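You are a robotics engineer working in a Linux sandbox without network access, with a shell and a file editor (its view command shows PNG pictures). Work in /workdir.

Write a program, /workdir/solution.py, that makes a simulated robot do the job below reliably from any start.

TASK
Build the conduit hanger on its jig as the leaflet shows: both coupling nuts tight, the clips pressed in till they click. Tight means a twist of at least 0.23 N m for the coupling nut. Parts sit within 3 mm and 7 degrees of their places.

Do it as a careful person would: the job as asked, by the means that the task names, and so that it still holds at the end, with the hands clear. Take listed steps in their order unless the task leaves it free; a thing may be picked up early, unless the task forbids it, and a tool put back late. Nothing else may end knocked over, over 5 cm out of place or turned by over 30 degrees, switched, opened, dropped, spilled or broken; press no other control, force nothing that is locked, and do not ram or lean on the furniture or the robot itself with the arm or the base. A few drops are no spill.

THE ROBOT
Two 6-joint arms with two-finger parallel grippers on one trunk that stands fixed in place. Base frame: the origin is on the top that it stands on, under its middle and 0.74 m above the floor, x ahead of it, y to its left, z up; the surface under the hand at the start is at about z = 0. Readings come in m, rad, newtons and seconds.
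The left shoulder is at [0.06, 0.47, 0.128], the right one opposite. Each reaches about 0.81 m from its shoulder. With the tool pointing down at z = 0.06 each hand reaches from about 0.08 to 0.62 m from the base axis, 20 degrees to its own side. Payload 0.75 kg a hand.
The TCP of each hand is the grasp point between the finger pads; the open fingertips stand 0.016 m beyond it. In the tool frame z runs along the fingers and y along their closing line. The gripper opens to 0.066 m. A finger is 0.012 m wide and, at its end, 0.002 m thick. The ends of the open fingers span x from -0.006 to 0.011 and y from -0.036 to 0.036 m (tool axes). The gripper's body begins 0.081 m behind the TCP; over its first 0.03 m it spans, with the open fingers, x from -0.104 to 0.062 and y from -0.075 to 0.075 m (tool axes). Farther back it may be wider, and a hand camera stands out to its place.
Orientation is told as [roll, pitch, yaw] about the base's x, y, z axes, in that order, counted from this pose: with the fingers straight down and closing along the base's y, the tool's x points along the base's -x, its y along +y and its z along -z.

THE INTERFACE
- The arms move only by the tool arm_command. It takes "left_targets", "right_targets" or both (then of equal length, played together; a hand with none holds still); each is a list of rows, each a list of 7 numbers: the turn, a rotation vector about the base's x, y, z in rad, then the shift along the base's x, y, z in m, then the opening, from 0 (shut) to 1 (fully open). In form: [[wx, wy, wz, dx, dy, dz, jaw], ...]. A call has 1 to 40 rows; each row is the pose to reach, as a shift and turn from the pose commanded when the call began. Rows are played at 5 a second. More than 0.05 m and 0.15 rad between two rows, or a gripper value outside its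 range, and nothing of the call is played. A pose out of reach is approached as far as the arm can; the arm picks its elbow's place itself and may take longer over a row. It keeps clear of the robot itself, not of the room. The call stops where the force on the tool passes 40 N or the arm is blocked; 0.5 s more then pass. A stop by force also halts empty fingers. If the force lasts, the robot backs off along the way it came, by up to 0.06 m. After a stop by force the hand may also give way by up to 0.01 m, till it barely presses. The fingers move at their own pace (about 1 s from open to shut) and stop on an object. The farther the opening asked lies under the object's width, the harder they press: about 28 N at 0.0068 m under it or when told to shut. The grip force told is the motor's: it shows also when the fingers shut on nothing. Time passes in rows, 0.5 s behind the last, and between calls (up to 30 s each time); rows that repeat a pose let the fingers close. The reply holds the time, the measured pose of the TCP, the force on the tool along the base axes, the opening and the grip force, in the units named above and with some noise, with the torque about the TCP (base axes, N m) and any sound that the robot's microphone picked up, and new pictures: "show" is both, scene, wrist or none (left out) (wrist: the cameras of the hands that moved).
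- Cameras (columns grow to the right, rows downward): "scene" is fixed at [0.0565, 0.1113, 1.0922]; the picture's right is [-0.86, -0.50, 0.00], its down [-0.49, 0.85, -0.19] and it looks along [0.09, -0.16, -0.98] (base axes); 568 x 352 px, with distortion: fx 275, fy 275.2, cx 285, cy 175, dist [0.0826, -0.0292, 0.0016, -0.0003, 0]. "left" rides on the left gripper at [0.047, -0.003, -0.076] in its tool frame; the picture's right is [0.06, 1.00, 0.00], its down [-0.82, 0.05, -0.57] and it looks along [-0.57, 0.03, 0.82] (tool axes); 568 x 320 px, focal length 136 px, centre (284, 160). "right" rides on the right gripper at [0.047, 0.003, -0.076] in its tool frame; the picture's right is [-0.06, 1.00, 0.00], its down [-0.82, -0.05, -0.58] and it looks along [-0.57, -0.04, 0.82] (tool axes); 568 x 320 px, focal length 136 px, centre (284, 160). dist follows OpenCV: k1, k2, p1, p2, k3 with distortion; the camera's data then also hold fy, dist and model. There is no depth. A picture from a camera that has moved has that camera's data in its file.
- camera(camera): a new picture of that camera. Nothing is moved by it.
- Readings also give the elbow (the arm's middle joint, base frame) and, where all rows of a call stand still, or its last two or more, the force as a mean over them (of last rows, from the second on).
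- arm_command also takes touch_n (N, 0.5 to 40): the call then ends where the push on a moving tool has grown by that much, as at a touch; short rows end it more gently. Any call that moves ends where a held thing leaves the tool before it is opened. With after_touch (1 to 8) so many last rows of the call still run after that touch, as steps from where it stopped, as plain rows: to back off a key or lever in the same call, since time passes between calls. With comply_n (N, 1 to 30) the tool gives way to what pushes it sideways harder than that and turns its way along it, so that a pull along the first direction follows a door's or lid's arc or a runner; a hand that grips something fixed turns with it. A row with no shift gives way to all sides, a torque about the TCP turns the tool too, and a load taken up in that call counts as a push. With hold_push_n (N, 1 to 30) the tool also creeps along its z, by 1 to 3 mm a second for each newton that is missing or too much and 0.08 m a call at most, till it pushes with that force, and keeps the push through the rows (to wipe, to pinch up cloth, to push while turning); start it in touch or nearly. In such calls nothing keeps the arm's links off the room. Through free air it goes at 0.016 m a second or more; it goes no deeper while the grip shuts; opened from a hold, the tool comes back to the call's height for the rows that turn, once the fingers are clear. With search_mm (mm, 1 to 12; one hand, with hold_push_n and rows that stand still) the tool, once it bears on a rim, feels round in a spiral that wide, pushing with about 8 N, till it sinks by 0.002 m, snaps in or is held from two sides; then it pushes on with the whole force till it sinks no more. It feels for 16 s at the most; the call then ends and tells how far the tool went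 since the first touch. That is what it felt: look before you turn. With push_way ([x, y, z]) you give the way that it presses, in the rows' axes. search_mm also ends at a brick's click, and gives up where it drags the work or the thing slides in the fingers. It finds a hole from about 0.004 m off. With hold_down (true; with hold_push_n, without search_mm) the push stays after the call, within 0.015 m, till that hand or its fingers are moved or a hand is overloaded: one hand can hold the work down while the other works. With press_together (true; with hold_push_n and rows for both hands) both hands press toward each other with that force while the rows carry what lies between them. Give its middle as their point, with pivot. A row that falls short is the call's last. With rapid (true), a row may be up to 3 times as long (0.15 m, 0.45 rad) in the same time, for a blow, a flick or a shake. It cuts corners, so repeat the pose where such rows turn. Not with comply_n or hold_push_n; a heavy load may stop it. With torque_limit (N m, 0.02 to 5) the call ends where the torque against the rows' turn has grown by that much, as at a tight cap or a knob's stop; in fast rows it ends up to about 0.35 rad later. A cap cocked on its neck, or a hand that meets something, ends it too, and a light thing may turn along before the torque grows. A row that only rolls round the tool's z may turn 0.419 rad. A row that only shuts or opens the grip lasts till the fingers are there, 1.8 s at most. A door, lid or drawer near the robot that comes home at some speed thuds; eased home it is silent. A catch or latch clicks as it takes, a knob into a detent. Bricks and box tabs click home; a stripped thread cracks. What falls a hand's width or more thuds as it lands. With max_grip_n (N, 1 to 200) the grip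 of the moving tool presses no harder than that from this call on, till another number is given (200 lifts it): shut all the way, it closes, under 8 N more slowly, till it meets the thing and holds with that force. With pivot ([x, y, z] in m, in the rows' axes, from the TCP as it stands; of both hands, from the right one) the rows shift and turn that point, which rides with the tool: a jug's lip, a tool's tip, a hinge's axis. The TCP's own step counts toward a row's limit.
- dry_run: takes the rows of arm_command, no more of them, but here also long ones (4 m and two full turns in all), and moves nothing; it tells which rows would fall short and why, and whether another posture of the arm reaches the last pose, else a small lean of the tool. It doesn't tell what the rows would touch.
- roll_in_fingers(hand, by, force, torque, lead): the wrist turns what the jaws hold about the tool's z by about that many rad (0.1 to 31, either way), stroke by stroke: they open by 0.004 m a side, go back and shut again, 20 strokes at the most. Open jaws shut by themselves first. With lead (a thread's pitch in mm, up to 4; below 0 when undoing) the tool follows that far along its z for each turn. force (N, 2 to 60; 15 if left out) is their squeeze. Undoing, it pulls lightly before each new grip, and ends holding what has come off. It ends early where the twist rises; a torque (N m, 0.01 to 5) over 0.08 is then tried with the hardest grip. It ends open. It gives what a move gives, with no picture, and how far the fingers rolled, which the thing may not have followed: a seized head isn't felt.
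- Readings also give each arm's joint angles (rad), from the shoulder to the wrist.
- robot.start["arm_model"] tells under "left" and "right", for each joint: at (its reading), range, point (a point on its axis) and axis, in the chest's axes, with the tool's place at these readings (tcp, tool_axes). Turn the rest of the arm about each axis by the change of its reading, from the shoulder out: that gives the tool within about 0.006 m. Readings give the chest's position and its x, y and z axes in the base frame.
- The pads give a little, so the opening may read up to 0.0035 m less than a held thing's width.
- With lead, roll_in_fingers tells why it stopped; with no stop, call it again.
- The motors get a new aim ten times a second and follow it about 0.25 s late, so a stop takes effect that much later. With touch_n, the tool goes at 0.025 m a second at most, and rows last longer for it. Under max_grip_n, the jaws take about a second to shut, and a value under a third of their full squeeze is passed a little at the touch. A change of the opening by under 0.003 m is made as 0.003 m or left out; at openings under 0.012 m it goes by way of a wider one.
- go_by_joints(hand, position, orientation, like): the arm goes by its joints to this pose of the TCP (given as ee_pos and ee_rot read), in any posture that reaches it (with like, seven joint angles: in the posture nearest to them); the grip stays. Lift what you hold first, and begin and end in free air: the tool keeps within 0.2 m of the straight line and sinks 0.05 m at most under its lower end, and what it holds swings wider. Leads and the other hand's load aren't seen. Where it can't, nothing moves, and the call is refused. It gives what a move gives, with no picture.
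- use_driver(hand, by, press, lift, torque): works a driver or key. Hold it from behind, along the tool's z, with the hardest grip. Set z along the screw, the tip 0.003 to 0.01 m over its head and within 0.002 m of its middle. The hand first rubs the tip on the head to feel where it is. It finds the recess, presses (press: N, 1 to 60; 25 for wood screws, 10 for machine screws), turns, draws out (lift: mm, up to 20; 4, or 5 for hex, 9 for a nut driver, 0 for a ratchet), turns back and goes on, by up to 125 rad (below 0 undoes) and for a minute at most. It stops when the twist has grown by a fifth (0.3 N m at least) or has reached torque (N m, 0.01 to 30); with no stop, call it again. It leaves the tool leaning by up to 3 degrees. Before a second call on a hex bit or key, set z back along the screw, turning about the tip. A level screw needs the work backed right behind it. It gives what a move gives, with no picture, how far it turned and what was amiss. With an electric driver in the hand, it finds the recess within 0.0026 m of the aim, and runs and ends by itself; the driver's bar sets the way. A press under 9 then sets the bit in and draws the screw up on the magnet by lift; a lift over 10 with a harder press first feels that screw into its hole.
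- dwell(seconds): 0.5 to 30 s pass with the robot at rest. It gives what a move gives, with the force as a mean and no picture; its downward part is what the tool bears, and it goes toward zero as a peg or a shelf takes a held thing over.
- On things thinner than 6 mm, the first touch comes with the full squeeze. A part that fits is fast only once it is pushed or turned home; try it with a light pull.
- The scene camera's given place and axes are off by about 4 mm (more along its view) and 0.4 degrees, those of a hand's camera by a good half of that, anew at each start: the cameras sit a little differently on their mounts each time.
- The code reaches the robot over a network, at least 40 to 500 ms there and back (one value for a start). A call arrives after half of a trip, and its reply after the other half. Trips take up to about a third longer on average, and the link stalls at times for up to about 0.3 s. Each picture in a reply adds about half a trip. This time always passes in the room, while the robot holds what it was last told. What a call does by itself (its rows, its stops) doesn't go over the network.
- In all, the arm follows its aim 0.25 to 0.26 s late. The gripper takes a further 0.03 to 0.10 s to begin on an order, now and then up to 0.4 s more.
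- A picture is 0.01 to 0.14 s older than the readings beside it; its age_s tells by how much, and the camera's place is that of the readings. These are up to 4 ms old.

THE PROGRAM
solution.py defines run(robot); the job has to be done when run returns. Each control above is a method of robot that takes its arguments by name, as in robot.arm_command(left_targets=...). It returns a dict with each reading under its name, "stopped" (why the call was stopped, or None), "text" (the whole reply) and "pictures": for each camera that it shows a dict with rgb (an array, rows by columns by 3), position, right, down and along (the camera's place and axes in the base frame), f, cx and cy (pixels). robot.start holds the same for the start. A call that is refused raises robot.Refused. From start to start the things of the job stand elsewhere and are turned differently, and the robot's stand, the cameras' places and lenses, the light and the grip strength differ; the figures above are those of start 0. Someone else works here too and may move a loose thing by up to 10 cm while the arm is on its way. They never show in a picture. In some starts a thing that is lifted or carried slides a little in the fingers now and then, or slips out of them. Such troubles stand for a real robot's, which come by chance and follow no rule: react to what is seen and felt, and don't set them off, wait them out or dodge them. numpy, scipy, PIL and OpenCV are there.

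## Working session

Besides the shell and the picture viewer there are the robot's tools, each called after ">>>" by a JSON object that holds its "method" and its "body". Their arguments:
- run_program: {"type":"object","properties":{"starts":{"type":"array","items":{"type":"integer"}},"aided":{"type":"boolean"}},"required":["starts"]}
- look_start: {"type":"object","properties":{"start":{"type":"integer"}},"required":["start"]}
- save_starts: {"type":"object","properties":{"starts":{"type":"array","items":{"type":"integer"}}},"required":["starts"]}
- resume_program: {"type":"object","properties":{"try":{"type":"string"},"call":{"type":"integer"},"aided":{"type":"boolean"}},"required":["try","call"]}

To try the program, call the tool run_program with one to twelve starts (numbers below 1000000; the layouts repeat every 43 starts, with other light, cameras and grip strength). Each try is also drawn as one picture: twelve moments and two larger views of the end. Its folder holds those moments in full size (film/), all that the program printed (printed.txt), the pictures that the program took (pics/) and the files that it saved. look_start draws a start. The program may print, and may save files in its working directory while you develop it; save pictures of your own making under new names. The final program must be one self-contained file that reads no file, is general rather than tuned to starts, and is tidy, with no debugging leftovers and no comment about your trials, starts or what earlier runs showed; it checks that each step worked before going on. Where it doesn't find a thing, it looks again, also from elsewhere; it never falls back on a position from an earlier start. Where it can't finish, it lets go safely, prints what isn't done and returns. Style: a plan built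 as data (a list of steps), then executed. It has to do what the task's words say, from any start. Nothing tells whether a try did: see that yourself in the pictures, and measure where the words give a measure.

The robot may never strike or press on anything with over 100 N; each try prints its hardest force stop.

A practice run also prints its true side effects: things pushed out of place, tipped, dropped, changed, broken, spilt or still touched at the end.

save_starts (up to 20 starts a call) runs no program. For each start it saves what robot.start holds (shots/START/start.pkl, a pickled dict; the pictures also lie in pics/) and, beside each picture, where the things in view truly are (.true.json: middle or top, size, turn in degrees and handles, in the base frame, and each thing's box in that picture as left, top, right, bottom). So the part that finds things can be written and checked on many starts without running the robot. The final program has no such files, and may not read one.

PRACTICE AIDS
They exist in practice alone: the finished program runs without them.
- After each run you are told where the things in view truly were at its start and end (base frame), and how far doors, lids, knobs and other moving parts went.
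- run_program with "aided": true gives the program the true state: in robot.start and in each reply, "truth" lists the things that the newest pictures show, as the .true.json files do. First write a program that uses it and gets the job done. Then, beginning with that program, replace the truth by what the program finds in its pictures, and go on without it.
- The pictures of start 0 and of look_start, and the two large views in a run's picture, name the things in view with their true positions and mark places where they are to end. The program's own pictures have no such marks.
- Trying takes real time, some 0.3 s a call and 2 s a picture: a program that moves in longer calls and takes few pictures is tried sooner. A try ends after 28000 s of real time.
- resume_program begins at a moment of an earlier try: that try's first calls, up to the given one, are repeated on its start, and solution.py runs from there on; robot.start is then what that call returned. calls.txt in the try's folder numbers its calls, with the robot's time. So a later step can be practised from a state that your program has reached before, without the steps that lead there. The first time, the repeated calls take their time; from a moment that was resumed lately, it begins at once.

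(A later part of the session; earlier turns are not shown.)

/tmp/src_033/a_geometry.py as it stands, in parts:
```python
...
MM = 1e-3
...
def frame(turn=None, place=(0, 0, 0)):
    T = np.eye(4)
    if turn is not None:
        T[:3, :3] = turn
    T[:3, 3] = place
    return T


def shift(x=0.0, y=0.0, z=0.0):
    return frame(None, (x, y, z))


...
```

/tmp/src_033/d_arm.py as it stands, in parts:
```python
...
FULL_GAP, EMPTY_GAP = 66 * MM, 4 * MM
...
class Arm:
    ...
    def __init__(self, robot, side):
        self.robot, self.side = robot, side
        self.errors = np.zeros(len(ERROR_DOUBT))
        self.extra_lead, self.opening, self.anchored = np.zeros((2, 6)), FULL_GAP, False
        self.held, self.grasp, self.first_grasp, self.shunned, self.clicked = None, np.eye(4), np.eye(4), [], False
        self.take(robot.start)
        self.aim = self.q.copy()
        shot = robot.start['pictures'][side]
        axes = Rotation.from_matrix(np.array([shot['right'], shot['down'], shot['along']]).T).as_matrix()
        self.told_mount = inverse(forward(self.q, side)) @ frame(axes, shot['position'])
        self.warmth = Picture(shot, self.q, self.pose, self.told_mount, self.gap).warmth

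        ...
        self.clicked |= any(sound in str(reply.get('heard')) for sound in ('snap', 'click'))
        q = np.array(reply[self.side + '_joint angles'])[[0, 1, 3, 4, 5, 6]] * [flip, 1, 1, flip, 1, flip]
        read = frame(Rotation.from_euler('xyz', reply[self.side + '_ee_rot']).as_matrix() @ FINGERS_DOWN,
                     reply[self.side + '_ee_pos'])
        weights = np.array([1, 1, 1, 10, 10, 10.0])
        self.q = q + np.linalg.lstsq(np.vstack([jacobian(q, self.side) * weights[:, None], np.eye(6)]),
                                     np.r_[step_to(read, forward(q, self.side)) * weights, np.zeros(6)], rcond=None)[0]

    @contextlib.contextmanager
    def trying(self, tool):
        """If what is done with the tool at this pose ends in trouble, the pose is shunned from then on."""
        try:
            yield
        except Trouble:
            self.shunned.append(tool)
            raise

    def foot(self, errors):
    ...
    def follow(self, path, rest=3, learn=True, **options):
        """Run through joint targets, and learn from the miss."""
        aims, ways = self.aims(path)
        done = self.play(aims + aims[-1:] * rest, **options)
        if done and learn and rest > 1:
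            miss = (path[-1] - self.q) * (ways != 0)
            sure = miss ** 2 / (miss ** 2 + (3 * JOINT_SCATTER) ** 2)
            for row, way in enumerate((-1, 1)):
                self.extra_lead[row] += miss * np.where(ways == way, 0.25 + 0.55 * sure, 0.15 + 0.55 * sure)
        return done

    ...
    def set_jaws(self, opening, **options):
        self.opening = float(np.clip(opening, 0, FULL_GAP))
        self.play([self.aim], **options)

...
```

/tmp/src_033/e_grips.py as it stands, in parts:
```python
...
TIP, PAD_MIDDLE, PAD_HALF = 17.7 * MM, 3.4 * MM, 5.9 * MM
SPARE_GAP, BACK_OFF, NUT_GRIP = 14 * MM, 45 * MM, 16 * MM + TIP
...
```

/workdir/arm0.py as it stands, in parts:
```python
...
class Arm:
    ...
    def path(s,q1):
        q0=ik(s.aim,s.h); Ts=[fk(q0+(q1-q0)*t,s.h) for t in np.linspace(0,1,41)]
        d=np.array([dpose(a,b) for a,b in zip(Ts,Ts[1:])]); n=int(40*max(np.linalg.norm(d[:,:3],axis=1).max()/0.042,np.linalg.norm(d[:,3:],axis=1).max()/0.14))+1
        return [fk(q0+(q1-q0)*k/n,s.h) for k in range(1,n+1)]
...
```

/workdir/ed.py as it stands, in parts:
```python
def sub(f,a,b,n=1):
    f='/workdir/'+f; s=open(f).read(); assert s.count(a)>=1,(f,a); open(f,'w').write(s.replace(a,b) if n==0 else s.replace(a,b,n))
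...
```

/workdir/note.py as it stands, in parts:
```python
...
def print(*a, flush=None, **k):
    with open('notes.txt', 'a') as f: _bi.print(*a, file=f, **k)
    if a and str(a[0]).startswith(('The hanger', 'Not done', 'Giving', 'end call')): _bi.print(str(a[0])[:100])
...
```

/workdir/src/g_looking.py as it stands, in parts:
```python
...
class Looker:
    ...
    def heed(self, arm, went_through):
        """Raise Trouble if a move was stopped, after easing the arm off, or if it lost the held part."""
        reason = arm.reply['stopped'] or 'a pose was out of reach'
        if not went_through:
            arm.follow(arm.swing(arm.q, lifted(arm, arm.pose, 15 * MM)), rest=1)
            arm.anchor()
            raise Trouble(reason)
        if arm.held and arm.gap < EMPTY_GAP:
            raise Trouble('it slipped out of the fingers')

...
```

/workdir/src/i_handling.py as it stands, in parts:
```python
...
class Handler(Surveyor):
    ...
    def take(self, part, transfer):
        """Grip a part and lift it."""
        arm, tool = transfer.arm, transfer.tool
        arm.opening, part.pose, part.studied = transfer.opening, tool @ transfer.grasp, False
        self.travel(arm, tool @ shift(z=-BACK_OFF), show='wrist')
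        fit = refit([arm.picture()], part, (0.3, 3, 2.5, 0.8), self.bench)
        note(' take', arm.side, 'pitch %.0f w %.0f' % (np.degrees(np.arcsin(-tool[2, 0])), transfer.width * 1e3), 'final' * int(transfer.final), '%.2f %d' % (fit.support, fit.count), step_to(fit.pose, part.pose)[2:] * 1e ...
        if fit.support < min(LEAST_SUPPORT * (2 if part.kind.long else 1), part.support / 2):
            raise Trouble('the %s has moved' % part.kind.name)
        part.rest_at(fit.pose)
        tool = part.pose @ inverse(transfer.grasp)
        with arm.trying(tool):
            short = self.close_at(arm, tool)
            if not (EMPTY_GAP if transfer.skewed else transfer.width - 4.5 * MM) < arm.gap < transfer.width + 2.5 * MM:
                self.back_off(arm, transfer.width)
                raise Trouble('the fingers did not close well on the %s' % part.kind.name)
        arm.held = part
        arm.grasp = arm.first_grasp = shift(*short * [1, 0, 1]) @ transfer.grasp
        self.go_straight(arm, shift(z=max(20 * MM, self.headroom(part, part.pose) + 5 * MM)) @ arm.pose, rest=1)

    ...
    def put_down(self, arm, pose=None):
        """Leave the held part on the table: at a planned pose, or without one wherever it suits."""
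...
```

```bash
cd /workdir; cat src/j_fitting*; cat src/k_job*
```

```text
# ---------------------------------------------------------------- fitting the parts

FLAT, NUT_WIDTH, THREAD_PITCH = np.pi / 3, 17 * MM, 1.5 * MM
RUN_DOWN = (20.0, 58.0)
TIGHT, TWIST_AIM = 0.23, 0.36
HARDEST_PRESS = 35.0


def dithered(pose, kind, attempt):
    """Poses that spiral out from this one, and turn a little to and fro."""
    angle, radius = 2.4 * attempt, 0.6 * MM * np.sqrt(attempt)
    turn = (0, 1, -1)[attempt % 3] * kind.yaw_doubt * np.sqrt(attempt)
    return nudged(pose, np.r_[0, 0, turn, radius * np.cos(angle), radius * np.sin(angle), 0])


def in_place(kind, pose, goal):
    """Whether a part's pose is as good as its goal."""
    misses = np.array([step_to(pose @ twin, goal) for twin in kind.twins])
    return ((np.linalg.norm(misses[:, 3:5], axis=1) < 3.5 * MM) & (abs(misses[:, 5]) < 3 * MM)
            & (np.linalg.norm(misses[:, :3], axis=1) < min(7 * DEG, 3 * MM / kind.reach))).any()


def yaw_of(tool):
    return np.arctan2(-tool[1, 0], -tool[0, 0])


def whole_flats(angle):
    """An angle cut down to whole sixths of a turn."""
    return FLAT * np.trunc(angle / FLAT + 0.1 * np.sign(angle))


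class Fitter(Handler):
    """Brings a held part to its seat on the jig and fastens it there."""

    def sight_seat(self, arm, target, doubt):
        """Where a picture shows the held part's seat, going by what is on the jig near it."""
        bench, part, picture = self.bench, arm.held, arm.picture()
        if not self.see_held(arm, picture, target):
            raise Trouble('the %s sits oddly in the fingers' % part.kind.name)
        near, others = [], [(part.kind.solid, arm.pose @ arm.grasp)]
        for solid, pose in bench.pockets() + bench.fitted():
            if length((pose - target)[:2, 3]) < max(solid.radius, part.kind.reach):
                near.append((solid, inverse(target) @ pose))
            else:
                others.append((solid, pose))
        spread = posture_spread(picture, target[:3, 3]) * doubt * (3 if part.kind.long else 1)
        fit = Fit([picture], near, target, spread, others)
        note('seat %.2f %d' % (fit.support, fit.count), step_to(fit.pose, target)[2:] * 1e3)
        return fit.pose if fit.support > LEAST_SUPPORT else target

    def seat(self, arm, target, entry):
        """Lower the held part to a pose, trying round about where it catches; returns that pose as seen."""
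        part = arm.held
        above = shift(z=max(self.headroom(part, target), entry) + 12 * MM) @ target
        self.travel(arm, above @ inverse(arm.grasp), show='wrist')
        seen = self.sight_seat(arm, target, 3)
        for attempt in range(10):
            self.go_straight(arm, shift(z=entry + 6 * MM) @ seen @ inverse(arm.grasp), 6 * MM, show='wrist')
            seen = self.sight_seat(arm, target, 3 + attempt)
            if part.kind.threaded and not self.in_line(arm):
                raise Trouble('the nut is not in line with the wrist')
            aimed = dithered(seen, part.kind, 0 if part.kind.threaded else attempt)
            self.hover(arm, shift(z=entry + 3 * MM) @ aimed)
            height = self.lower(arm, aimed, 6 + 0.5 * attempt)
            if height < -4.5 * MM:
                raise Trouble('the %s met nothing at its seat' % part.kind.name)
            aside = length(step_to(arm.pose @ arm.grasp, seen)[3:5])
            if height < 3.5 * MM and not (part.kind.threaded and aside > (1.3 + 0.1 * attempt) * MM):
                return seen
        raise Trouble('the %s would not go in' % part.kind.name)

    def sits(self, part, pictures):
        """Whether pictures show a part at the pose that it is meant to have."""
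        fits = [refit(pictures, part, doubts, self.bench) for doubts in ((0.5, 2, 1, 0.7), (4, 5, 2.5, 3))]
        fit = soundest(fits)
        note('  sits %.2f %.2f %d' % (fits[0].support, fits[1].support, fit.count), step_to(fit.pose, part.pose) * 1e3)
        return fit.support > 1.5 * LEAST_SUPPORT and in_place(part.kind, fit.pose, part.pose)

    def press_home(self, arm):
        """Push the held clip down ever harder till it clicks; returns whether it did."""
        for _ in range(16):
            if arm.clicked or length(arm.reply[arm.side + '_wrist_force']) > HARDEST_PRESS:
                break
            moved = arm.sink(2 * MM)
            note('%.0f' % arm.push, end=' ')
            self.heed(arm, moved or arm.clicked)
        note('click' * arm.clicked)
        return arm.clicked

    def roll_range(self, arm, place):
        """The widest span of the wrist's roll that is free with the fingers down over a place."""
        tool, rolls = tool_pose(place), np.linspace(-2.65, 2.65, 54)
        tools = np.array([tool @ frame(rot_z(roll - arm.joints(tool)[5])) for roll in rolls])
        free = np.isfinite(posture_cost(arm, tools, 30 * MM) + Relief(self.bench, arm.held).cost(tools, 30 * MM))
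        runs = ndimage.label(free)[0]
        span = rolls[runs == np.bincount(runs, free).argmax()]
        if not free.any() or np.ptp(span) < 2 * FLAT:
            raise Trouble('the wrist has no room to turn the nut')
        return span[0], span[-1]

    @staticmethod
    def in_line(arm):
        middle = carry(arm.grasp, arm.held.kind.solid.centre)
        return length(middle[:2]) < 2.8 * MM and length(arm.grasp[:2, 2]) < 5 * DEG

    def regrip_nut(self, arm, seat, roll, flats=None, offset=0.0):
        """Let go of the nut and grip it anew on its flats, with the wrist's roll near a reading.

        The flats are given as a yaw of the tool that suits them. With an offset the nut lies deeper in the pads.
        """
        flats = yaw_of(arm.pose) if flats is None else flats
        flats -= whole_flats(roll - arm.q[5])
        tool = tool_pose(seat[:3, 3] + UP * NUT_GRIP, flats) @ shift(-offset)
        nut = frame(rot_z(flats - np.pi / 2), seat[:3, 3])
        arm.grasp = inverse(tool) @ nut
        arm.relax()
        arm.set_jaws(30 * MM)
        for _ in range(3):
            try:
                if not arm.anchored:
                    self.go_straight(arm, shift(z=30 * MM) @ arm.pose, learn=False)
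                    arm.anchor()
                self.heed(arm, arm.roll(arm.joints(tool)[5] - arm.q[5], 0.39))
                self.hover(arm, nut, (0.7 if offset else 1.2) * MM)
                break
            except Trouble as trouble:
                print('Taking hold of the nut again: %s.' % trouble)
        arm.set_jaws(0)
        note('g%.1f' % (arm.gap * 1e3), end=' ')
        if abs(arm.gap - NUT_WIDTH) > 3.5 * MM:
            raise Trouble('the nut came off the bolt')

    def start_nut(self, arm, span):
        """Give the held nut its first stroke; unless the thread draws it down, turn it back and lift it off."""
        roll, height = arm.q[5], arm.pose[2, 3]
        free = arm.roll(whole_flats(span[1] - roll), 0.3, torque_limit=0.15)
        turned, drawn = arm.q[5] - roll, height - arm.pose[2, 3]
        note('[%.1f %.2f %.0f] drawn %.1f' % (turned, arm.twist, arm.push, drawn * 1e3), end=' ')
        if not free or drawn < 0.7 * THREAD_PITCH * turned / (2 * np.pi):
            arm.roll(-turned - 0.15, 0.3)
            self.go_straight(arm, shift(z=20 * MM) @ arm.pose, learn=False)
            raise Trouble('the nut did not take the thread')

    def turn_nut(self, arm, seat, span, angle):
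        """Turn the nut stroke by stroke by an angle, or till it resists: (how far it went, its running twist)."""
        first, last = span if angle > 0 else span[::-1]
        turned, twists = 0.0, []
        while abs(angle - turned) > 0.1:
            self.regrip_nut(arm, seat, first)
            self.heed(arm, arm.sink(1.5 * MM))
            before = arm.q[5]
            stroke = min(angle - turned, whole_flats(last - before), key=abs)
            free = arm.roll(stroke, 0.3, torque_limit=0.15 if angle > 0 else 0.5)
            turned += arm.q[5] - before
            note('[%.1f %.2f %.0f]' % (turned, arm.twist, arm.push), end=' ')
            if not free:
                break
            twists.append(arm.twist)
        return turned, np.median(twists or [0.05])

    def twist_nut(self, arm, aim):
        """Twist the held nut in small steps up to a torque or till the fingers give: (torque borne, its flats)."""
        twists, narrowest, flats = [0.0], arm.gap, yaw_of(arm.pose)
        while len(twists) < 40 and min(twists[-2:]) < aim and arm.gap < narrowest + 0.9 * MM and arm.roll(0.035, 0.1):
            twists.append(arm.twist)
            if arm.gap < narrowest + 0.2 * MM:
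                narrowest, flats = min(narrowest, arm.gap), yaw_of(arm.pose) + 0.06
            note('%.2f/%.1f' % (arm.twist, arm.gap * 1e3), end=' ')
        note()
        return np.convolve(twists, [0.5, 0.5]).max(), flats

    def screw_tight(self, arm, seat, span):
        """Run the held nut down the bolt and tighten it; returns the twist that it bore."""
        self.start_nut(arm, span)
        turned, friction = self.turn_nut(arm, seat, span, RUN_DOWN[1])
        note()
        if not RUN_DOWN[0] < turned < RUN_DOWN[1] - 0.2:
            self.turn_nut(arm, seat, span, -turned - 4 * np.pi)
            self.go_straight(arm, shift(z=25 * MM) @ arm.pose)
            raise Trouble('the nut did not run down its thread')
        twists, flats = [], None
        for offset in np.array([2.5, 3.2, 1.8, 2.5, 3.2, 1.2]) * MM:
            self.regrip_nut(arm, seat, span[0] + 0.4 * np.ptp(span), flats, offset)
            twist, flats = self.twist_nut(arm, friction + TWIST_AIM)
            twists.append(twist - friction)
            if max(twists) > TIGHT + 0.11 - 0.02 * len(twists):
                break
        return max(twists)


# ---------------------------------------------------------------- the job

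# A step names a part and its seat, in mm: the place along the jig, the height, how far short of that the lowering
# ends, and how far above there the part first meets its neighbours. Last comes the method that fits it.
Step = collections.namedtuple('Step', 'part along height short entry method')

PLAN = [
    Step('bolt', -125, 18.0, 0.0, 6.4, 'lay'),
    Step('bolt', 125, 18.0, 0.0, 6.4, 'lay'),
    Step('square washer', -125, 24.4, 2.7, 39.0, 'lay'),
    Step('square washer', 125, 24.4, 2.7, 39.0, 'lay'),
    Step('strut', 0, 30.4, 0.0, 16.6, 'lay'),
    Step('saddle washer', -125, 40.8, 0.0, 14.6, 'lay'),
    Step('saddle washer', 125, 40.8, 0.0, 14.6, 'lay'),
    Step('coupling nut', -125, 56.8, 8.2, 1.0, 'screw'),
    Step('coupling nut', 125, 56.8, 8.2, 1.0, 'screw'),
    Step('small clip', -75, 43.4, 0.5, 7.5, 'press'),
    Step('large clip', -25, 43.4, 0.5, 7.5, 'press'),
    Step('large clip', 25, 43.4, 0.5, 7.5, 'press'),
    Step('small clip', 75, 43.4, 0.5, 7.5, 'press'),
]
MOST_TRIES = 17


def describe(step):
    return 'the %s at %+d mm' % (step.part, step.along)


class Builder(Fitter):
    """Works through the plan, and tries a step again where it did not work."""

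    def __init__(self, robot):
        super().__init__(robot)
        self.done, self.doubts = {}, []

    def goal(self, step):
        return self.bench.jig @ shift(step.along * MM, 0, step.height * MM)

    def goals(self, step):
        """The poses to which a step's part may be lowered; a nut may come at any turn."""
        turns = (0, 20, 40) if KINDS[step.part].threaded else (0,)
        return [self.goal(step) @ frame(rot_z(turn * DEG), UP * step.short * MM) for turn in turns]

    def loose(self, name=None):
        return [part for part in self.bench.parts if not part.fitted and name in (None, part.kind.name)]

    def move_aside(self, part):
        self.fetch(part, self.goals(next(step for step in PLAN if step.part == part.kind.name)), aside=True)

    def grip_cost(self, part, others):
        """How hard a part is to pick up among these others."""
        bench = copy.copy(self.bench)
        bench.parts = others
        return first_grips(self.arms, part, Relief(bench, part)).costs.min()

    def make_room(self):
        """Move those parts aside that the growing hanger would keep the hands from."""
        for part in self.loose():
            last = max(index for index, step in enumerate(PLAN) if step.part == part.kind.name)
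            hanger = [Part(KINDS[step.part], self.goal(step)) for step in PLAN[:last]]
            note(part.kind.name[:3], '%.1f %.1f' % (self.grip_cost(part, self.bench.parts), self.grip_cost(part, hanger)), end='; ')
            if part in self.bench.parts and self.grip_cost(part, hanger) > self.grip_cost(part, self.bench.parts) + 3:
                try:
                    self.move_aside(part)
                except Trouble as trouble:
                    print('A %s was not moved aside: %s.' % (part.kind.name, trouble))
                    self.empty_hands()

    def choose(self, step):
        """The loose part to use for a step, closely studied."""
        if not self.loose(step.part):
            self.search(step.part)
        place = self.goal(step)[:3, 3]
        part = min(self.loose(step.part), key=lambda part: length(part.middle - place) + 0.1 * part.tries)
        part.tries += 1
        if not part.studied:
            self.study(part)
        return part

    def unblock(self, part):
        """If a loose neighbour keeps the hands from a part, move it aside."""
        if np.isinf(self.grip_cost(part, self.bench.parts)):
            for other in self.loose():
                rest = [each for each in self.bench.parts if each is not other]
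                if not part.lies_on(other) and np.isfinite(self.grip_cost(part, rest)):
                    part.studied = False
                    self.move_aside(other)
                    return

    def inspect(self):
        """Look at the uppermost parts that lie unfastened on the jig, and undo the steps of any that are displaced."""
        for step, part in list(self.done.items()):
            covered = any(abs(later.along - step.along) * MM < max(part.kind.reach, other.kind.reach)
                          for later, other in self.done.items() if later.height > step.height)
            covered |= any((other.ground & part.ground).any() for other in self.loose())
            if step.method == 'lay' and not covered and not self.sits(part, self.two_looks(part.middle)):
                print('Displaced: %s.' % describe(step))
                part.fitted = part.studied = False
                del self.done[step]

    def lay(self, arm, step, target):
        return shift(z=-step.short * MM) @ self.seat(arm, target, step.entry * MM)

    def screw(self, arm, step, target):
        span = self.roll_range(arm, target[:3, 3] + UP * NUT_GRIP)
        turn = arm.joints(target @ inverse(arm.grasp))[5] - span[0]
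        seat = self.lay(arm, step, nudged(target, np.r_[0, 0, turn, 0, 0, 0]))
        twist = self.screw_tight(arm, seat, span)
        print('The twist on %s came to %.2f N m.' % (describe(step), twist))
        if twist < TIGHT:
            self.doubts.append('%s may not be tight' % describe(step))
        return frame(rot_z(yaw_of(arm.pose) - np.pi / 2), seat[:3, 3])

    def press(self, arm, step, target):
        arm.clicked = False
        seat = self.lay(arm, step, target)
        if not self.press_home(arm):
            arm.relax()
            self.go_straight(arm, shift(z=20 * MM) @ arm.pose, learn=False)
            raise Trouble('it did not click')
        return seat

    def fit(self, part, step):
        """Fetch a part, fit it, let go and check how it sits."""
        self.unblock(part)
        transfer = self.fetch(part, self.goals(step))
        arm = transfer.arm
        picture = self.let_go(arm, getattr(self, step.method)(arm, step, transfer.target))
        if not arm.anchored:
            arm.anchor()
        note(tell=part)
        if step.method == 'lay' and not self.sits(part, [picture, self.look_at(part.middle, [picture], arm)[1]]):
            raise Trouble('it does not sit in its place')

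    def carry_out(self, step):
        part, goal = self.choose(step), self.goal(step)
        if step.method != 'lay' or not in_place(part.kind, part.pose, goal):
            self.fit(part, step)
        part.pose = frame(rot_z(yaw_of(part.pose)), goal[:3, 3]) if part.kind.threaded else goal
        part.fitted, self.done[step] = True, part

    def build(self):
        self.survey()
        self.make_room()
        tries = collections.Counter()
        while len(self.done) < len(PLAN):
            step = next(step for step in PLAN if step not in self.done)
            note(step=step, builder=self)
            tries[step] += 1
            if tries[step] > MOST_TRIES:
                raise Trouble('%s did not work out' % describe(step))
            try:
                self.empty_hands()
                if tries[step] % 3 == 0 and self.loose(step.part):
                    self.inspect()
                else:
                    self.carry_out(step)
            except (Trouble, ValueError) as trouble:
                note(trace=trouble)
                print('Trouble with %s: %s.' % (describe(step), trouble))

    def withdraw(self):
        """Leave the hands empty and clear of the work."""
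        for arm in self.arms:
            for _ in range(4):
                try:
                    if arm.held and arm.gap > EMPTY_GAP:
                        self.put_down(arm)
                    self.travel(arm, PARKING[arm.side])
                    break
                except Trouble as trouble:
                    print('Trouble withdrawing the %s arm: %s.' % (arm.side, trouble))


def run(robot):
    builder = Builder(robot)
    try:
        builder.build()
    except Trouble as trouble:
        print('Giving up: %s.' % trouble)
    builder.withdraw()
    left = [describe(step) for step in PLAN if step not in builder.done] + builder.doubts
    print('Not done: %s.' % '; '.join(left) if left else 'The hanger is built.')
```

```bash
cd /workdir; cat mk.py; cat ed.py; grep -n "SPARE_GAP\s*[,=]\|BACK_OFF\s*[,=]\|EMPTY_GAP" src/*; ls runs/035_start130 | head -30; ls runs/035_start126 | head -30
```

```text
"""mk.py [run call] [last=N]  builds the dev solution (optionally resuming from a saved state); mk.py final builds the clean one"""
import sys,glob,zlib,base64,re
a=[x for x in sys.argv[1:] if '=' not in x]; o=dict(x.split('=') for x in sys.argv[1:] if '=' in x)
s=''.join(open(f).read() for f in sorted(glob.glob('/workdir/src/*.py')))
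if a==['final']:
    s=''.join(l for l in s.splitlines(True) if not l.strip().startswith('note('))
else:
    s+=open('/workdir/note.py').read()
    if a: s+="import zlib,base64; _G['call']=%d; _G['state']=zlib.decompress(base64.b64decode(%r))\n"%(int(a[1]),base64.b64encode(zlib.compress(open('/workdir/runs/%s/state%s.pkl'%tuple(a),'rb').read())))
    if 'last' in o: s+="_G['last']=%s\n"%o['last']
    if 'extra' in o: s+=open(o['extra']).read()
    s+=open('/workdir/rec.py').read()
open(o.get('out','/workdir/solution.py'),'w').write(s); compile(s,'solution.py','exec'); print(len(s.splitlines()),'lines')
def sub(f,a,b,n=1):
    f='/workdir/'+f; s=open(f).read(); assert s.count(a)>=1,(f,a); open(f,'w').write(s.replace(a,b) if n==0 else s.replace(a,b,n))
def between(f,a,b,new):
    f='/workdir/'+f; s=open(f).read(); i=s.index(a); j=s.index(b,i) if b else len(s); open(f,'w').write(s[:i]+new+s[j:])
src/d_arm.py:5:FULL_GAP, EMPTY_GAP = 66 * MM, 4 * MM
src/e_grips.py:6:SPARE_GAP, BACK_OFF, NUT_GRIP = 14 * MM, 45 * MM, 16 * MM + TIP
src/f_bench.py:245:        gaps = np.broadcast_to(kind.widths + SPARE_GAP, level.shape)[level]
src/f_bench.py:317:        if len(between) and EMPTY_GAP < np.ptp(between[:, 1]) < FULL_GAP - 8 * MM:
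src/f_bench.py:324:    tools, gaps = np.array(tools), np.minimum(np.array(widths) + SPARE_GAP, FULL_GAP)
src/g_looking.py:96:        if arm.held and arm.gap < EMPTY_GAP:
src/i_handling.py:128:            if not (EMPTY_GAP if transfer.skewed else transfer.width - 4.5 * MM) < arm.gap < transfer.width + 2.5 * MM:
src/i_handling.py:242:            if arm.held and arm.gap > EMPTY_GAP:
src/k_job.py:169:                    if arm.held and arm.gap > EMPTY_GAP:
calls.txt
film
film.png
log.pkl
notes.txt
pics
printed.txt
solution.py
state153.pkl
state177.pkl
state211.pkl
state233.pkl
state244.pkl
state253.pkl
state299.pkl
state41.pkl
state52.pkl
state73.pkl
state82.pkl
state93.pkl
state99.pkl
survey.pkl
calls.txt
film
film.png
log.pkl
notes.txt
pics
printed.txt
solution.py
state109.pkl
state127.pkl
state130.pkl
state137.pkl
state139.pkl
state144.pkl
state215.pkl
state242.pkl
state313.pkl
state340.pkl
state41.pkl
state51.pkl
state87.pkl
survey.pkl
```

```bash
cd /workdir; cat src/h_survey*
```

```text
# ---------------------------------------------------------------- surveying the table

SURVEY_VIEWS = [(0.22, 0.15, 35), (0.2, 0.15, 12), (0.25, 0.15, 0), (0.33, 0.15, -6), (0.37, 0.15, -22),
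                (0.4, 0.42, -22), (0.35, 0.42, -4), (0.25, 0.42, 0), (0.22, 0.38, 18), (0.22, 0.34, 42)]
SURVEY_SHIFTS = [(0, 0, 0.19), (-0.02, -0.09, 0.17), (-0.04, 0.06, 0.22)]
POCKETS = [(POCKET, shift(x)) for x in (-HALF_SPAN, HALF_SPAN)]
SEARCHES = [(['strut'], (300, 41)), (['saddle washer'], (42, 42)), (['square washer'], (38, 38)),
            (['small clip'], (30, 30)), (['large clip'], (36, 36)), (['bolt', 'coupling nut'], (16, 16))]


def mosaic(pictures, paint, height):
    """Blends one image from each picture onto a level plane over the map, trusting near and steep views most."""
    plane = np.array([[0, CELL, MAP_CORNER[0]], [CELL, 0, MAP_CORNER[1]], [0, 0, height], [0, 0, 1]])
    total, weights = 0, 5.0
    for picture in pictures:
        lens = np.array([[picture.focal, 0, picture.middle[0]], [0, picture.focal, picture.middle[1]], [0, 0, 1]])
        layers = np.dstack([paint(picture) * picture.free, picture.free]).astype(np.float32)
        layers = cv2.warpPerspective(layers, lens @ inverse(picture.pose)[:3] @ plane, MAP_SHAPE[::-1],
                                     flags=cv2.INTER_LINEAR | cv2.WARP_INVERSE_MAP)
        eye, along = picture.pose[:3, 3].astype(np.float32), picture.pose[:3, 2].astype(np.float32)
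        x, y, z = PLACES[:, :1, 0] - eye[0], PLACES[:1, :, 1] - eye[1], np.float32(height - eye[2])
        weight = (x * along[0] + y * along[1] + z * along[2] > 0) * z ** 2 / (x ** 2 + y ** 2 + z ** 2) ** 3
        total, weights = total + weight * layers[..., 0], weights + weight * layers[..., 1]
    return total / weights


def stand_out(image, inner, outer, yaws):
    """For each cell, how much more ink lies within an outline than in a rim around it, and the best yaw for that."""
    half = int(np.linalg.norm(outer, axis=1).max() * MM / CELL) + 1
    merit, turn, spectrum = np.full(MAP_SHAPE, -1.0), np.zeros(MAP_SHAPE), fft.rfft2(np.float32(image))
    for yaw in yaws:
        core, whole = (cv2.fillPoly(np.zeros((2 * half + 1,) * 2, np.float32), [np.int32(
            (outline @ rot_z(yaw)[1::-1, :2].T * MM / CELL + half).round())], 1) for outline in (inner, outer))
        kernel = fft.rfft2(core / core.sum() - (whole - core) / (whole - core).sum(), MAP_SHAPE)
        result = np.roll(fft.irfft2(spectrum * kernel.conj(), MAP_SHAPE), (half, half), (0, 1))
        merit, turn = np.maximum(merit, result), np.where(result > merit, yaw, turn)
    return merit, turn


def best_place(merit, turn, middle, half):
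    """The best of stand_out's results within a box: (merit, pose)."""
    best = np.unravel_index(np.where((abs(PLACES - middle) < half).all(2), merit, -1).argmax(), MAP_SHAPE)
    return merit[best], frame(rot_z(turn[best]), [*PLACES[best], 0])


def locate_jig(pictures):
    """The pose where the jig's two dark pockets match best: (merit, pose)."""
    patch = Patch(pictures, 'dark', [0.27, 0, TRAY_FLOOR], 0.44, 4 * MM)
    guesses = [patch.match(POCKETS, frame(rot_z(yaw * DEG), [0.27, 0, 0]), 0.26) for yaw in range(-180, 0, 6)]
    return max(guesses, key=lambda guess: guess[0])


def sight_pocket(picture, pose):
    """A fit of the pocket that a camera, itself some degrees askew, shows near a pose; None if there is none."""
    middle, eye = carry(pose, [0, 0, TRAY_FLOOR]), picture.pose[:3, 3]
    reach = 0.02 + 0.15 * length(middle - eye)
    patch = Patch([picture], 'dark', middle, reach + 0.06, 2 * MM)
    if reach > 0.075 or not patch.views:
        return None
    merit, guess = max((patch.match([(POCKET, ALONE)], pose @ frame(rot_z(turn * DEG)), reach) for turn in (0, -7, 7)),
                       key=lambda guess: guess[0])
    middle, spread = carry(guess, [0, 0, TRAY_FLOOR]), spread_of(2.5, 3, 1.5, 1.5)
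    spread[3:, 3:] += np.outer(middle - eye, middle - eye) * 0.05 ** 2
    fit = Fit([picture], [(POCKET, ALONE)], guess, spread_about(spread, np.eye(3), middle, guess[:3, 3]))
    return fit if merit > 0.35 and fit.support > 0.22 and fit.count > 120 else None


def locate_leaflet(pictures):
    """The leaflet's pose, from the front edge of its white paper."""
    paper, front = mosaic(pictures, lambda picture: picture.ink('metal') / 255, 0), -LEAFLET_DEPTH / 2
    inner, outer = rectangle(100, LEAFLET_WIDTH, front + 50), rectangle(130, LEAFLET_WIDTH + 60, front + 35)
    yaws = np.radians(np.arange(-30, 31, 1.5))
    merit, pose = best_place(*stand_out(paper, inner, outer, yaws), [0.65, 0], [0.2, 0.35])
    note('leaflet %.2f' % merit, pose[:2, 3] * 1e3)
    if merit < 0.15:
        raise Trouble('the leaflet was not found')
    return pose


def locate_holder(pictures):
    """A map of where the clip holder lies, from its two light rails."""
    light = mosaic(pictures, lambda picture: picture.tints()[2].clip(-0.3, 0.2), CLUTTER_HEIGHT)
    rails = np.vstack([rectangle(200, 13, 0, -14.5)[[3, 0, 1, 2, 3]], rectangle(200, 13, 0, 14.5)[[0, 1, 2, 3, 0]]])
    yaws = np.radians(np.arange(0, 180, 1.5))
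    merit, pose = best_place(*stand_out(light, rails, rectangle(212, 56), yaws), [0.32, 0], [0.3, 0.55])
    note('holder %.2f' % merit, pose[:2, 3] * 1e3)
    return footprint(carry(pose, np.c_[rectangle(203, 47) * MM, np.zeros(4)])) & (merit > 0.15)


def locate_spanner(pictures):
    """A map of where the spanner lies, so that its shaft is not taken for a bolt."""
    metal = mosaic(pictures, lambda picture: picture.ink('metal') / 255, 4 * MM)
    yaws = np.radians(np.arange(0, 180, 1.5))
    merit, pose = best_place(*stand_out(metal, rectangle(216, 14), rectangle(246, 44), yaws), [0.38, 0], [0.24, 0.55])
    note('spanner %.2f' % merit, pose[:2, 3] * 1e3)
    return footprint(carry(pose, np.c_[rectangle(260, 20) * MM, np.zeros(4)])) & (merit > 0.15)


def locate_label(pictures, jig):
    """The pose of the jig's paper label, which lies along one of its sides."""
    paper = mosaic(pictures, lambda picture: picture.ink('metal'), BOARD_TOP)
    return max((jig @ shift(y=y * MM) for y in (-29, 29)),
               key=lambda pose: paper[footprint(carry(pose, LABEL.corners))].mean())


def locate_clutter(pictures):
    """A map of where outlines show that something lies, such as a holder or a tool."""
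    edges = mosaic(pictures, Picture.edges, 10 * MM)
    busy = (edges > 0.02 + 2 * np.median(edges[abs(PLACES - [0.3, 0]).max(2) < 0.3])).astype(np.uint8)
    busy = cv2.morphologyEx(busy, cv2.MORPH_OPEN, np.ones((2, 2), np.uint8))
    return widened(1 - widened(busy, 14 * MM), 16 * MM) == 0


def inked_places(pictures, kind, size, bench, count):
    """The places where a blot of this kind's ink and about this size stands out most, each with a doubt."""
    heights = np.where(bench.raised, BOARD_TOP, kind.floor) + 10 * MM
    ink = sum(mosaic(pictures, lambda picture: picture.ink(kind.solid.ink) / 255, height) * (heights == height)
              for height in np.unique(heights))
    merit, _ = stand_out(ink, rectangle(*size), rectangle(size[0] + 30, size[1] + 30),
                         np.radians(np.arange(0, 180, 180 if size[0] == size[1] else 3)))
    merit[bench.misleading | (abs(PLACES - [0.32, 0]) > [0.37, 0.66]).any(2)] = 0
    merit[bench.spanner] /= 2.5
    for _ in range(count):
        peak = np.unravel_index(merit.argmax(), MAP_SHAPE)
        if merit[peak] < 0.1:
            return
        blots = ndimage.label(ink > 0.5 * merit[peak])[0]
        blot = (blots == blots[peak]) & (blots > 0)
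        overlong = blot.any() and length(np.ptp(PLACES[blot], axis=0)) > (1.4 * size[0] + 60) * MM
        merit[np.linalg.norm(PLACES - PLACES[peak], axis=2) < (12 + 0.7 * size[0]) * MM] = 0
        merit[blot] /= 2
        yield np.r_[PLACES[peak], heights[peak]], 0.3 * (overlong and not bench.raised[peak])


def corrected(arm, pictures):
    """The pictures, placed by what is known of the arm's errors now."""
    for picture in pictures:
        picture.pose = arm.camera_at(picture.q, arm.errors)
    return pictures


def best_views(pictures, place, count=3):
    """The pictures that show a place largest."""
    def size(picture):
        around = place + spread_over((-0.015, 0.015, 3), (-0.015, 0.015, 3), (0, 0, 1))
        return picture.shows(picture.project(around)).mean() / length(picture.pose[:3, 3] - place)
    return sorted(pictures, key=size)[-count:]


class Surveyor(Looker):
    """Finds the jig, the arms' reading errors, the leaflet and the parts."""

    def sweep(self, arm, moved):
        """Pictures from high over this arm's half of the table."""
        pictures, arm.opening = [], FULL_GAP
        for x, y, pitch in SURVEY_VIEWS:
            try:
                self.travel(arm, tool_pose([x + moved[0], (y + moved[1]) * SIDE[arm.side], moved[2]], 0, pitch * DEG),
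                            rest=2, show='wrist')
                pictures.append(arm.picture())
            except Trouble as trouble:
                print('A survey view was left out: %s.' % trouble)
        return pictures

    def take_in(self, calibration, arm, pictures):
        """Extend the calibration by the pockets that these pictures show."""
        for picture, (_, offset) in itertools.product(pictures, POCKETS):
            fit = sight_pocket(picture, calibration.jig @ offset)
            if fit:
                calibration.add(arm, picture, fit, offset)
                note('%.2f/%.0f' % (fit.support, 1e3 * length(step_to(fit.pose, calibration.jig @ offset)[3:])), end=' ')
        calibration.solve()
        self.bench.jig = calibration.jig

    def close_views(self, arm, count=8):
        """Yields close pictures of the pockets, taken in postures as unlike as can be."""
        views, relief = [], Relief(self.bench)
        for _, pose in self.bench.pockets():
            tools, eyes = viewpoints(carry(pose, [0, 0, TRAY_FLOOR]))
            cost = posture_cost(arm, tools, FULL_GAP) + relief.cost(shift(z=-70 * MM) @ tools, FULL_GAP)
            views += list(tools[(cost < 1.6) & (np.linalg.norm(eyes, axis=1) < 0.19)])
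        q, chosen, apart = arm.joints(np.reshape(views, (-1, 4, 4))), [], np.full(len(views), np.inf)
        for _ in range(min(count, len(views))):
            chosen.append(apart.argmax())
            apart = np.minimum(apart, np.linalg.norm((q - q[chosen[-1]]) * [2, 2, 2, 1, 1.5, 0.6], axis=1))
        for index in sorted(chosen, key=lambda index: q[index, 5]):
            with contextlib.suppress(Trouble):
                self.travel(arm, views[index], rest=2, show='wrist')
                yield arm.picture()

    def polish(self, calibration, views):
        """Calibrate anew from fits of the whole jig, and check that the result explains enough of them."""
        calibration.sightings = []
        for arm, pictures in views.items():
            for picture in corrected(arm, pictures):
                fit = Fit([picture], POCKETS, calibration.jig, 12 * posture_spread(picture, calibration.jig[:3, 3]))
                if fit.support > 0.2 and fit.count > 120:
                    calibration.add(arm, picture, fit, ALONE)
                    note('%.2f' % fit.support, end=' ')
        calibration.solve()
        self.bench.jig = calibration.jig
        note('\ncalibration', np.linalg.norm(calibration.misses(calibration.values), axis=1), calibration.jig[:2, 3] * 1e3, *[arm.errors[:6] * 1e3 for arm in self.arms])
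        if min(map(calibration.agreeing, self.arms)) < 4:
            raise Trouble('an arm saw too little of the jig')

    def get_bearings(self, moved):
        """Calibrate both arms on the jig and place the leaflet; returns the survey's pictures."""
        def place_leaflet():
            pictures = [picture for arm in self.arms for picture in corrected(arm, sweeps[arm])]
            self.bench.stand_leaflet(locate_leaflet(pictures))
            return pictures
        self.bench = Bench()
        for arm in self.arms:
            arm.errors = np.zeros(len(ERROR_DOUBT))
        sweeps = {arm: self.sweep(arm, moved) for arm in self.arms}
        views = {arm: sweeps[arm][:5] for arm in self.arms}
        merit, rough = max(map(locate_jig, views.values()), key=lambda guess: guess[0])
        if merit < 0.2:
            raise Trouble('the jig was not found')
        calibration = Calibration(self.arms, rough)
        for arm in self.arms:
            self.take_in(calibration, arm, views[arm])
        place_leaflet()
        for arm in self.arms[::-1]:
            for picture in self.close_views(arm):
                views[arm].append(picture)
                self.take_in(calibration, arm, [picture])
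        self.polish(calibration, views)
        return place_leaflet()

    def spot_parts(self, pictures):
        """Add to the bench those parts, not yet accounted for, that the pictures show."""
        for names, size in SEARCHES:
            wanted, kinds = sum(map(self.bench.missing, names)), [KINDS[name] for name in names]
            if not wanted:
                continue
            views, finds = self.bench.sifted(pictures, kinds[0].solid.ink), []
            for place, doubt in inked_places(views, kinds[0], size, self.bench, wanted + 3 * len(kinds) - 1):
                floors = self.bench.floors(place, [kinds[0].floor])
                likeness, part = recognise(best_views(views, place), kinds, place, 12 * MM, self.bench, floors)
                finds.append((likeness - doubt, part))
                note(' spot', part.kind.name, '%.2f %.2f' % (likeness, doubt), part.middle * 1e3)
            for likeness, part in sorted(finds, key=lambda find: -find[0]):
                apart = all(length(part.middle - other.middle) > 14 * MM for other in self.bench.parts)
                if likeness > LEAST_LIKENESS and apart and self.bench.missing(part.kind.name):
                    self.bench.parts.append(part)

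    def survey(self):
        for arm in self.arms:
            arm.anchor()
        for moved in SURVEY_SHIFTS:
            try:
                pictures = self.get_bearings(moved)
                break
            except Trouble as trouble:
                print('Surveying again: %s.' % trouble)
        else:
            raise Trouble('the work place could not be made out')
        self.bench.label = locate_label(pictures, self.bench.jig)
        self.spot_parts(pictures)
        views = [picture.without(self.bench.known_things() + self.bench.board()) for picture in pictures]
        self.bench.holder, self.bench.spanner = locate_holder(views), locate_spanner(views)
        self.bench.clutter = locate_clutter(views) | self.bench.holder
        for part in self.bench.parts:
            if part.bottom > 10 * MM:
                self.bench.mind_ground(part)
        note(pictures=pictures, looker=self)

    def look_around(self, place):
        """Look for missing parts from three sides of a place."""
        arm, pictures = None, []
        for _ in range(3):
            arm, picture = self.look_at(place, pictures, arm, nearest=0.23)
            pictures.append(picture)
        self.spot_parts(pictures)

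    def search(self, name):
        """Look for a missing part all over the table; if that fails, look afresh for all loose parts."""
        for attempt, moved in enumerate(SURVEY_SHIFTS[::-1]):
            pictures = [picture for arm in self.arms for picture in self.sweep(arm, moved)]
            if attempt:
                self.bench.parts = [part for part in self.bench.parts if part.fitted]
                self.bench.misleading[:] = False
            self.spot_parts(pictures)
            if any(part.kind.name == name and not part.fitted for part in self.bench.parts):
                return
        raise Trouble('no %s can be found' % name)
```

```bash
cd /workdir; cp -r src /tmp/src_035; cat > /tmp/e1.py <<'EOF'
import sys; sys.path.insert(0,'/workdir')
from ed import *
sub('src/d_arm.py',"FULL_GAP, EMPTY_GAP = 66 * MM, 4 * MM","FULL_GAP, EMPTY_GAP, SPARE_GAP = 66 * MM, 4 * MM, 14 * MM")
sub('src/e_grips.py',"SPARE_GAP, BACK_OFF, NUT_GRIP = 14 * MM, 45 * MM, 16 * MM + TIP","BACK_OFF, NUT_GRIP = 45 * MM, 16 * MM + TIP")
sub('src/d_arm.py',"""        self.held, self.grasp, self.first_grasp, self.shunned, self.clicked = None, np.eye(4), np.eye(4), [], False
""","""        self.shunned, self.clicked, self.gap = [], False, FULL_GAP
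        self.hold(None, np.eye(4))
""")
sub('src/d_arm.py',"""    @contextlib.contextmanager
    def trying""","""    def hold(self, part, grasp):
        \"\"\"Note that the fingers have just shut on a part, which has this pose in the tool's frame.\"\"\"
        self.held, self.grasp, self.first_grasp = part, grasp, grasp
        self.least_gap, self.emptied = max(EMPTY_GAP, 0.6 * self.gap), False

    def check_hold(self):
        \"\"\"Open the fingers if the held part has left them, for they may have shut on something else.\"\"\"
        if self.held and self.gap < self.least_gap:
            self.emptied = True
            self.set_jaws(self.least_gap + SPARE_GAP)

    @contextlib.contextmanager
    def trying""")
sub('src/d_arm.py',"""        aims, ways = self.aims(path)
        done =""","""        self.check_hold()
        aims, ways = self.aims(path)
        done =""")
sub('src/g_looking.py',"""        if not went_through:
""","""        arm.check_hold()
        if not went_through:
""")
sub('src/g_looking.py',"if arm.held and arm.gap < EMPTY_GAP:","if arm.held and arm.emptied:")
sub('src/i_handling.py',"""        arm.held = part
        arm.grasp = arm.first_grasp = shift(*short * [1, 0, 1]) @ transfer.grasp
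""","""        arm.hold(part, shift(*short * [1, 0, 1]) @ transfer.grasp)
""")
sub('src/i_handling.py',"""            if arm.held and arm.gap > EMPTY_GAP:
""","""            arm.check_hold()
            if arm.held and not arm.emptied:
""")
sub('src/k_job.py',"""                    if arm.held and arm.gap > EMPTY_GAP:
                        self.put_down(arm)
""","""                    arm.check_hold()
                    if arm.held and not arm.emptied:
                        self.put_down(arm)
                    arm.held = None
""")
sub('src/k_job.py',"""                except Trouble as trouble:
                    print('A %s was not moved""","""                except (Trouble, ValueError) as trouble:
                    print('A %s was not moved""")
sub('src/k_job.py',"""                except Trouble as trouble:
                    print('Trouble withdrawing""","""                except (Trouble, ValueError) as trouble:
                    print('Trouble withdrawing""")
sub('src/k_job.py',"""    except Trouble as trouble:
        print('Giving up""","""    except (Trouble, ValueError) as trouble:
        print('Giving up""")
sub('src/h_survey.py',"""            except Trouble as trouble:
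                print('Surveying again""","""            except (Trouble, ValueError) as trouble:
                print('Surveying again""")
EOF
python /tmp/e1.py; cat note.py; cat rec.py; grep -n "\.held\b" src/* | grep -v "^src/i_\|^src/j_"; grep -n -A12 "153\b" runs/035_start130/calls.txt | cut -c1-200 | head -30; cat runs/035_start130/printed.txt | cut -c1-200
```

```text
import builtins as _bi, traceback as _tb, pickle as _pk, time as _tm, os as _os
np.set_printoptions(linewidth=250, formatter={'float': lambda x: '%.1f' % x if abs(x) < 10 else '%.0f' % x})
_NAMES = {'hex bolt': 'bolt', 'slotted strut': 'strut', 'small conduit clip': 'small clip', 'large conduit clip': 'large clip'}
_G = {}
def print(*a, flush=None, **k):
    with open('notes.txt', 'a') as f: _bi.print(*a, file=f, **k)
    if a and str(a[0]).startswith(('The hanger', 'Not done', 'Giving', 'end call')): _bi.print(str(a[0])[:100])
def _state(b):
    return _pk.dumps(([{k: v for k, v in a.__dict__.items() if k not in ('robot', 'reply', 'held')} | {'held': b.bench.parts.index(a.held) if a.held else None} for a in b.arms], b.bench.jig, b.bench.leaflet, np.packbits([b.bench.clutter, b.bench.holder, b.bench.spanner]), [{**p.__dict__, 'kind': p.kind.name} for p in b.bench.parts], {PLAN.index(s): b.bench.parts.index(p) for s, p in b.done.items()}))
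def _restore(robot, data):
    arms, jig, leaflet, clutter, parts, done = _pk.loads(data); h = Builder.__new__(Builder); h.robot = robot; h.bench = b = Bench(); h.arms = []; h.doubts = []
    b.jig = jig; b.stand_leaflet(leaflet); cl = np.unpackbits(clutter).reshape(-1, *MAP_SHAPE) > 0; b.clutter = cl[0]; b.holder = cl[1] if len(cl) > 1 else b.holder; b.spanner = cl[2] if len(cl) > 2 else b.spanner; b.label = min((jig @ shift(y=y * MM) for y in (-29, 29)), key=lambda p: p[0, 3])
    for d in parts: p = Part(KINDS[d['kind']], d['pose']); p.__dict__.update({**d, 'kind': p.kind}); b.parts.append(p)
    for d in arms: a = Arm.__new__(Arm); a.__dict__ = d; a.robot = robot; a.held = None if d['held'] is None else b.parts[d['held']]; a.take(robot.start); h.arms.append(a)
    h.done = {PLAN[k]: b.parts[i] for k, i in done.items()}
    return h
def note(*a, pictures=None, looker=None, tell=None, step=None, builder=None, trace=None, **k):
    r = _G['robot']
    if trace is not None:
        if not isinstance(trace, Trouble): print(_tb.format_exc())
    elif pictures is not None:
        _pk.dump(([{k: (cv2.imencode('.png', v)[1] if k == 'rgb' else np.packbits(v) if k == 'free' else v) for k, v in p.__dict__.items() if k != 'inks'} for p in pictures], looker.bench.jig, looker.bench.leaflet), open('survey.pkl', 'wb'))
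    elif tell is not None:
        ts = [t for t in r.truth if _NAMES.get(t['name'], t['name']) == tell.kind.name]
        if ts: t = min(ts, key=lambda t: length(np.array(t['centre']) - tell.middle)); print('   truth', (np.array(t['centre']) * 1e3).round().astype(int), t['yaw'], t['tilt'], 'mine', tell.middle * 1e3)
    elif step is not None:
        open('state%d.pkl' % r.n, 'wb').write(_state(builder)); print('\n== step', PLAN.index(step), step.part, 'call', r.n, 't %.0f' % r.time, 'cpu %.0f' % _tm.process_time(), flush=True)
        if PLAN.index(step) >= _G.get('last', 99): raise SystemExit
    else: print(*a, **k)


class Recorder:
    def __init__(s, robot, n=0): s.r=robot; s.start=robot.start; s.Refused=robot.Refused; s.f=open('log.pkl','wb'); s.n=n; s.truth=[]; s.time=0; s.put('start',{},robot.start)
    def put(s,name,k,r):
        s.time=r.get('time_s',s.time)
        if r['pictures']: s.truth=r.get('truth',[])
        for l in r.get('text','').split('\n'):
            if l.startswith(('heard','stopped')): print('{#%d %s}'%(s.n,l[:150]),end=' ')
        r=dict(r); r['pictures']={c:{**p,'rgb':cv2.imencode('.png',p['rgb'],[cv2.IMWRITE_PNG_COMPRESSION,1])[1]} for c,p in r['pictures'].items()}
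        _pk.dump((name,k,r),s.f); s.f.flush()
    def __getattr__(s,name):
        def call(**k):
            s.n+=1
            try: r=getattr(s.r,name)(**k)
            except s.r.Refused as e: s.put(name,k,{'refused':str(e),'pictures':{}}); raise
            s.put(name,k,r); return r
        return call
_run=run
def run(robot):
    r=_G['robot']=Recorder(robot,_G.get('call',0))
    if 'state' in _G:
        h=_restore(r,_G['state']); h.survey=h.make_room=lambda:None; globals()['Builder']=lambda robot:h
    try: _run(r)
    except SystemExit: pass
    import resource; print('end call %d t %.0f cpu %.0f MB %d'%(r.n,r.time,_tm.process_time(),resource.getrusage(0).ru_maxrss/1024))
src/d_arm.py:42:        self.held, self.grasp, self.first_grasp = part, grasp, grasp
src/d_arm.py:47:        if self.held and self.gap < self.least_gap:
src/f_bench.py:196:    if arm.held:
src/f_bench.py:197:        hand = np.vstack([hand, carry(arm.grasp, arm.held.kind.skin)])
src/f_bench.py:201:    ample = (28 if arm.held and arm.held.kind.long else 10) * MM
src/g_looking.py:97:        if arm.held and arm.emptied:
src/g_looking.py:107:                self.move(other, route(other, Relief(self.bench, other.held), PARKING[other.side]), rest=0)
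src/g_looking.py:108:        return route(arm, Relief(self.bench, arm.held), goal)
src/k_job.py:170:                    if arm.held and not arm.emptied:
src/k_job.py:172:                    arm.held = None
153:153 466.5 s arm_command
154-154 472.8 s arm_command
155-155 475.2 s arm_command
156-156 477.7 s arm_command
157-157 481.3 s arm_command
158-158 484.8 s arm_command
159-159 485.9 s arm_command
160-160 487.2 s arm_command
161-161 491.8 s arm_command
162-162 493.5 s arm_command
163-163 495.6 s arm_command
164-164 497.5 s arm_command
165-165 498.9 s arm_command
end call 299 t 802 cpu 127 MB 206
```

```bash
cd /workdir; grep -n "== step" runs/035_start130/notes.txt | head -20; python mk.py 035_start130 153 last=4
```

```text
28:== step 0 bolt call 41 t 133 cpu 59
34:== step 0 bolt call 52 t 191 cpu 61
50:== step 1 bolt call 73 t 240 cpu 69
56:== step 1 bolt call 82 t 264 cpu 71
68:== step 1 bolt call 93 t 311 cpu 79
77:== step 1 bolt call 99 t 334 cpu 85
97:== step 2 square washer call 153 t 466 cpu 95
105:== step 2 square washer call 177 t 516 cpu 97
118:== step 3 square washer call 211 t 588 cpu 102
126:== step 4 strut call 233 t 635 cpu 104
132:== step 4 strut call 244 t 670 cpu 107
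140:== step 4 strut call 253 t 697 cpu 117
153:== step 5 saddle washer call 299 t 802 cpu 127
2413 lines
```

>>> {"method": "resume_program", "body": {"try": "035_start130", "call": 153, "aided": true}}

```text
start 130: the program ran to its end; ended at 607 s after 67 calls; force stops 0; side effects: none; picture: runs/036_start130/film.png
truly, at the start (base frame, m): slotted strut middle [0.392, 0.167, 0.011], turned -101.0 degrees; hex bolt middle [0.193, 0.152, 0.024], turned 98.0 degrees; square washer middle [0.289, 0.442, 0.017], turned -89.0 degrees; saddle washer middle [0.18, 0.305, 0.008], turned 50.0 degrees; hex bolt middle [0.089, 0.132, 0.024], turned 72.0 degrees; square washer middle [0.29, 0.37, 0.017], turned -89.0 degrees; saddle washer middle [0.433, 0.37, 0.008], turned 24.0 degrees; coupling nut middle [0.104, -0.152, 0.009], turned 106.0 degrees; coupling nut middle [0.175, -0.173, 0.009], turned 63.0 degrees; small conduit clip middle [0.414, -0.196, 0.015], turned -118.0 degrees; large conduit clip middle [0.441, -0.247, 0.018], turned -102.0 degrees; large conduit clip middle [0.371, -0.359, 0.011], turned 92.0 degrees; small conduit clip middle [0.179, -0.066, 0.011], turned 122.0 degrees; clip holder middle [0.35, -0.2, 0.008], turned -90.0 degrees; spanner middle [0.439, -0.187, 0.005], turned -87.0 degrees; washer holder middle [0.29, 0.406, 0.007], turned -89.0 degrees
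truly, at the end (base frame, m): slotted strut middle [0.392, 0.167, 0.011], turned -101.0 degrees; hex bolt middle [0.28, 0.225, 0.042], turned -91.0 degrees; square washer middle [0.28, -0.025, 0.027], turned 90.0 degrees; saddle washer middle [0.18, 0.305, 0.008], turned 50.0 degrees; hex bolt middle [0.28, -0.025, 0.042], turned 152.0 degrees; square washer middle [0.281, 0.226, 0.027], turned -180.0 degrees; saddle washer middle [0.433, 0.37, 0.008], turned 24.0 degrees; coupling nut middle [0.104, -0.152, 0.009], turned 106.0 degrees; coupling nut middle [0.175, -0.173, 0.009], turned 63.0 degrees; small conduit clip middle [0.414, -0.196, 0.015], turned -118.0 degrees; large conduit clip middle [0.441, -0.247, 0.018], turned -102.0 degrees; large conduit clip middle [0.371, -0.359, 0.011], turned 92.0 degrees; small conduit clip middle [0.179, -0.066, 0.011], turned 122.0 degrees; clip holder middle [0.35, -0.2, 0.008], turned -90.0 degrees; spanner middle [0.439, -0.187, 0.005], turned -87.0 degrees; conduit hanger leaflet middle [0.642, 0.063, 0.133], turned -108.0 degrees
end call 220 t 607 cpu 9 MB 153
```

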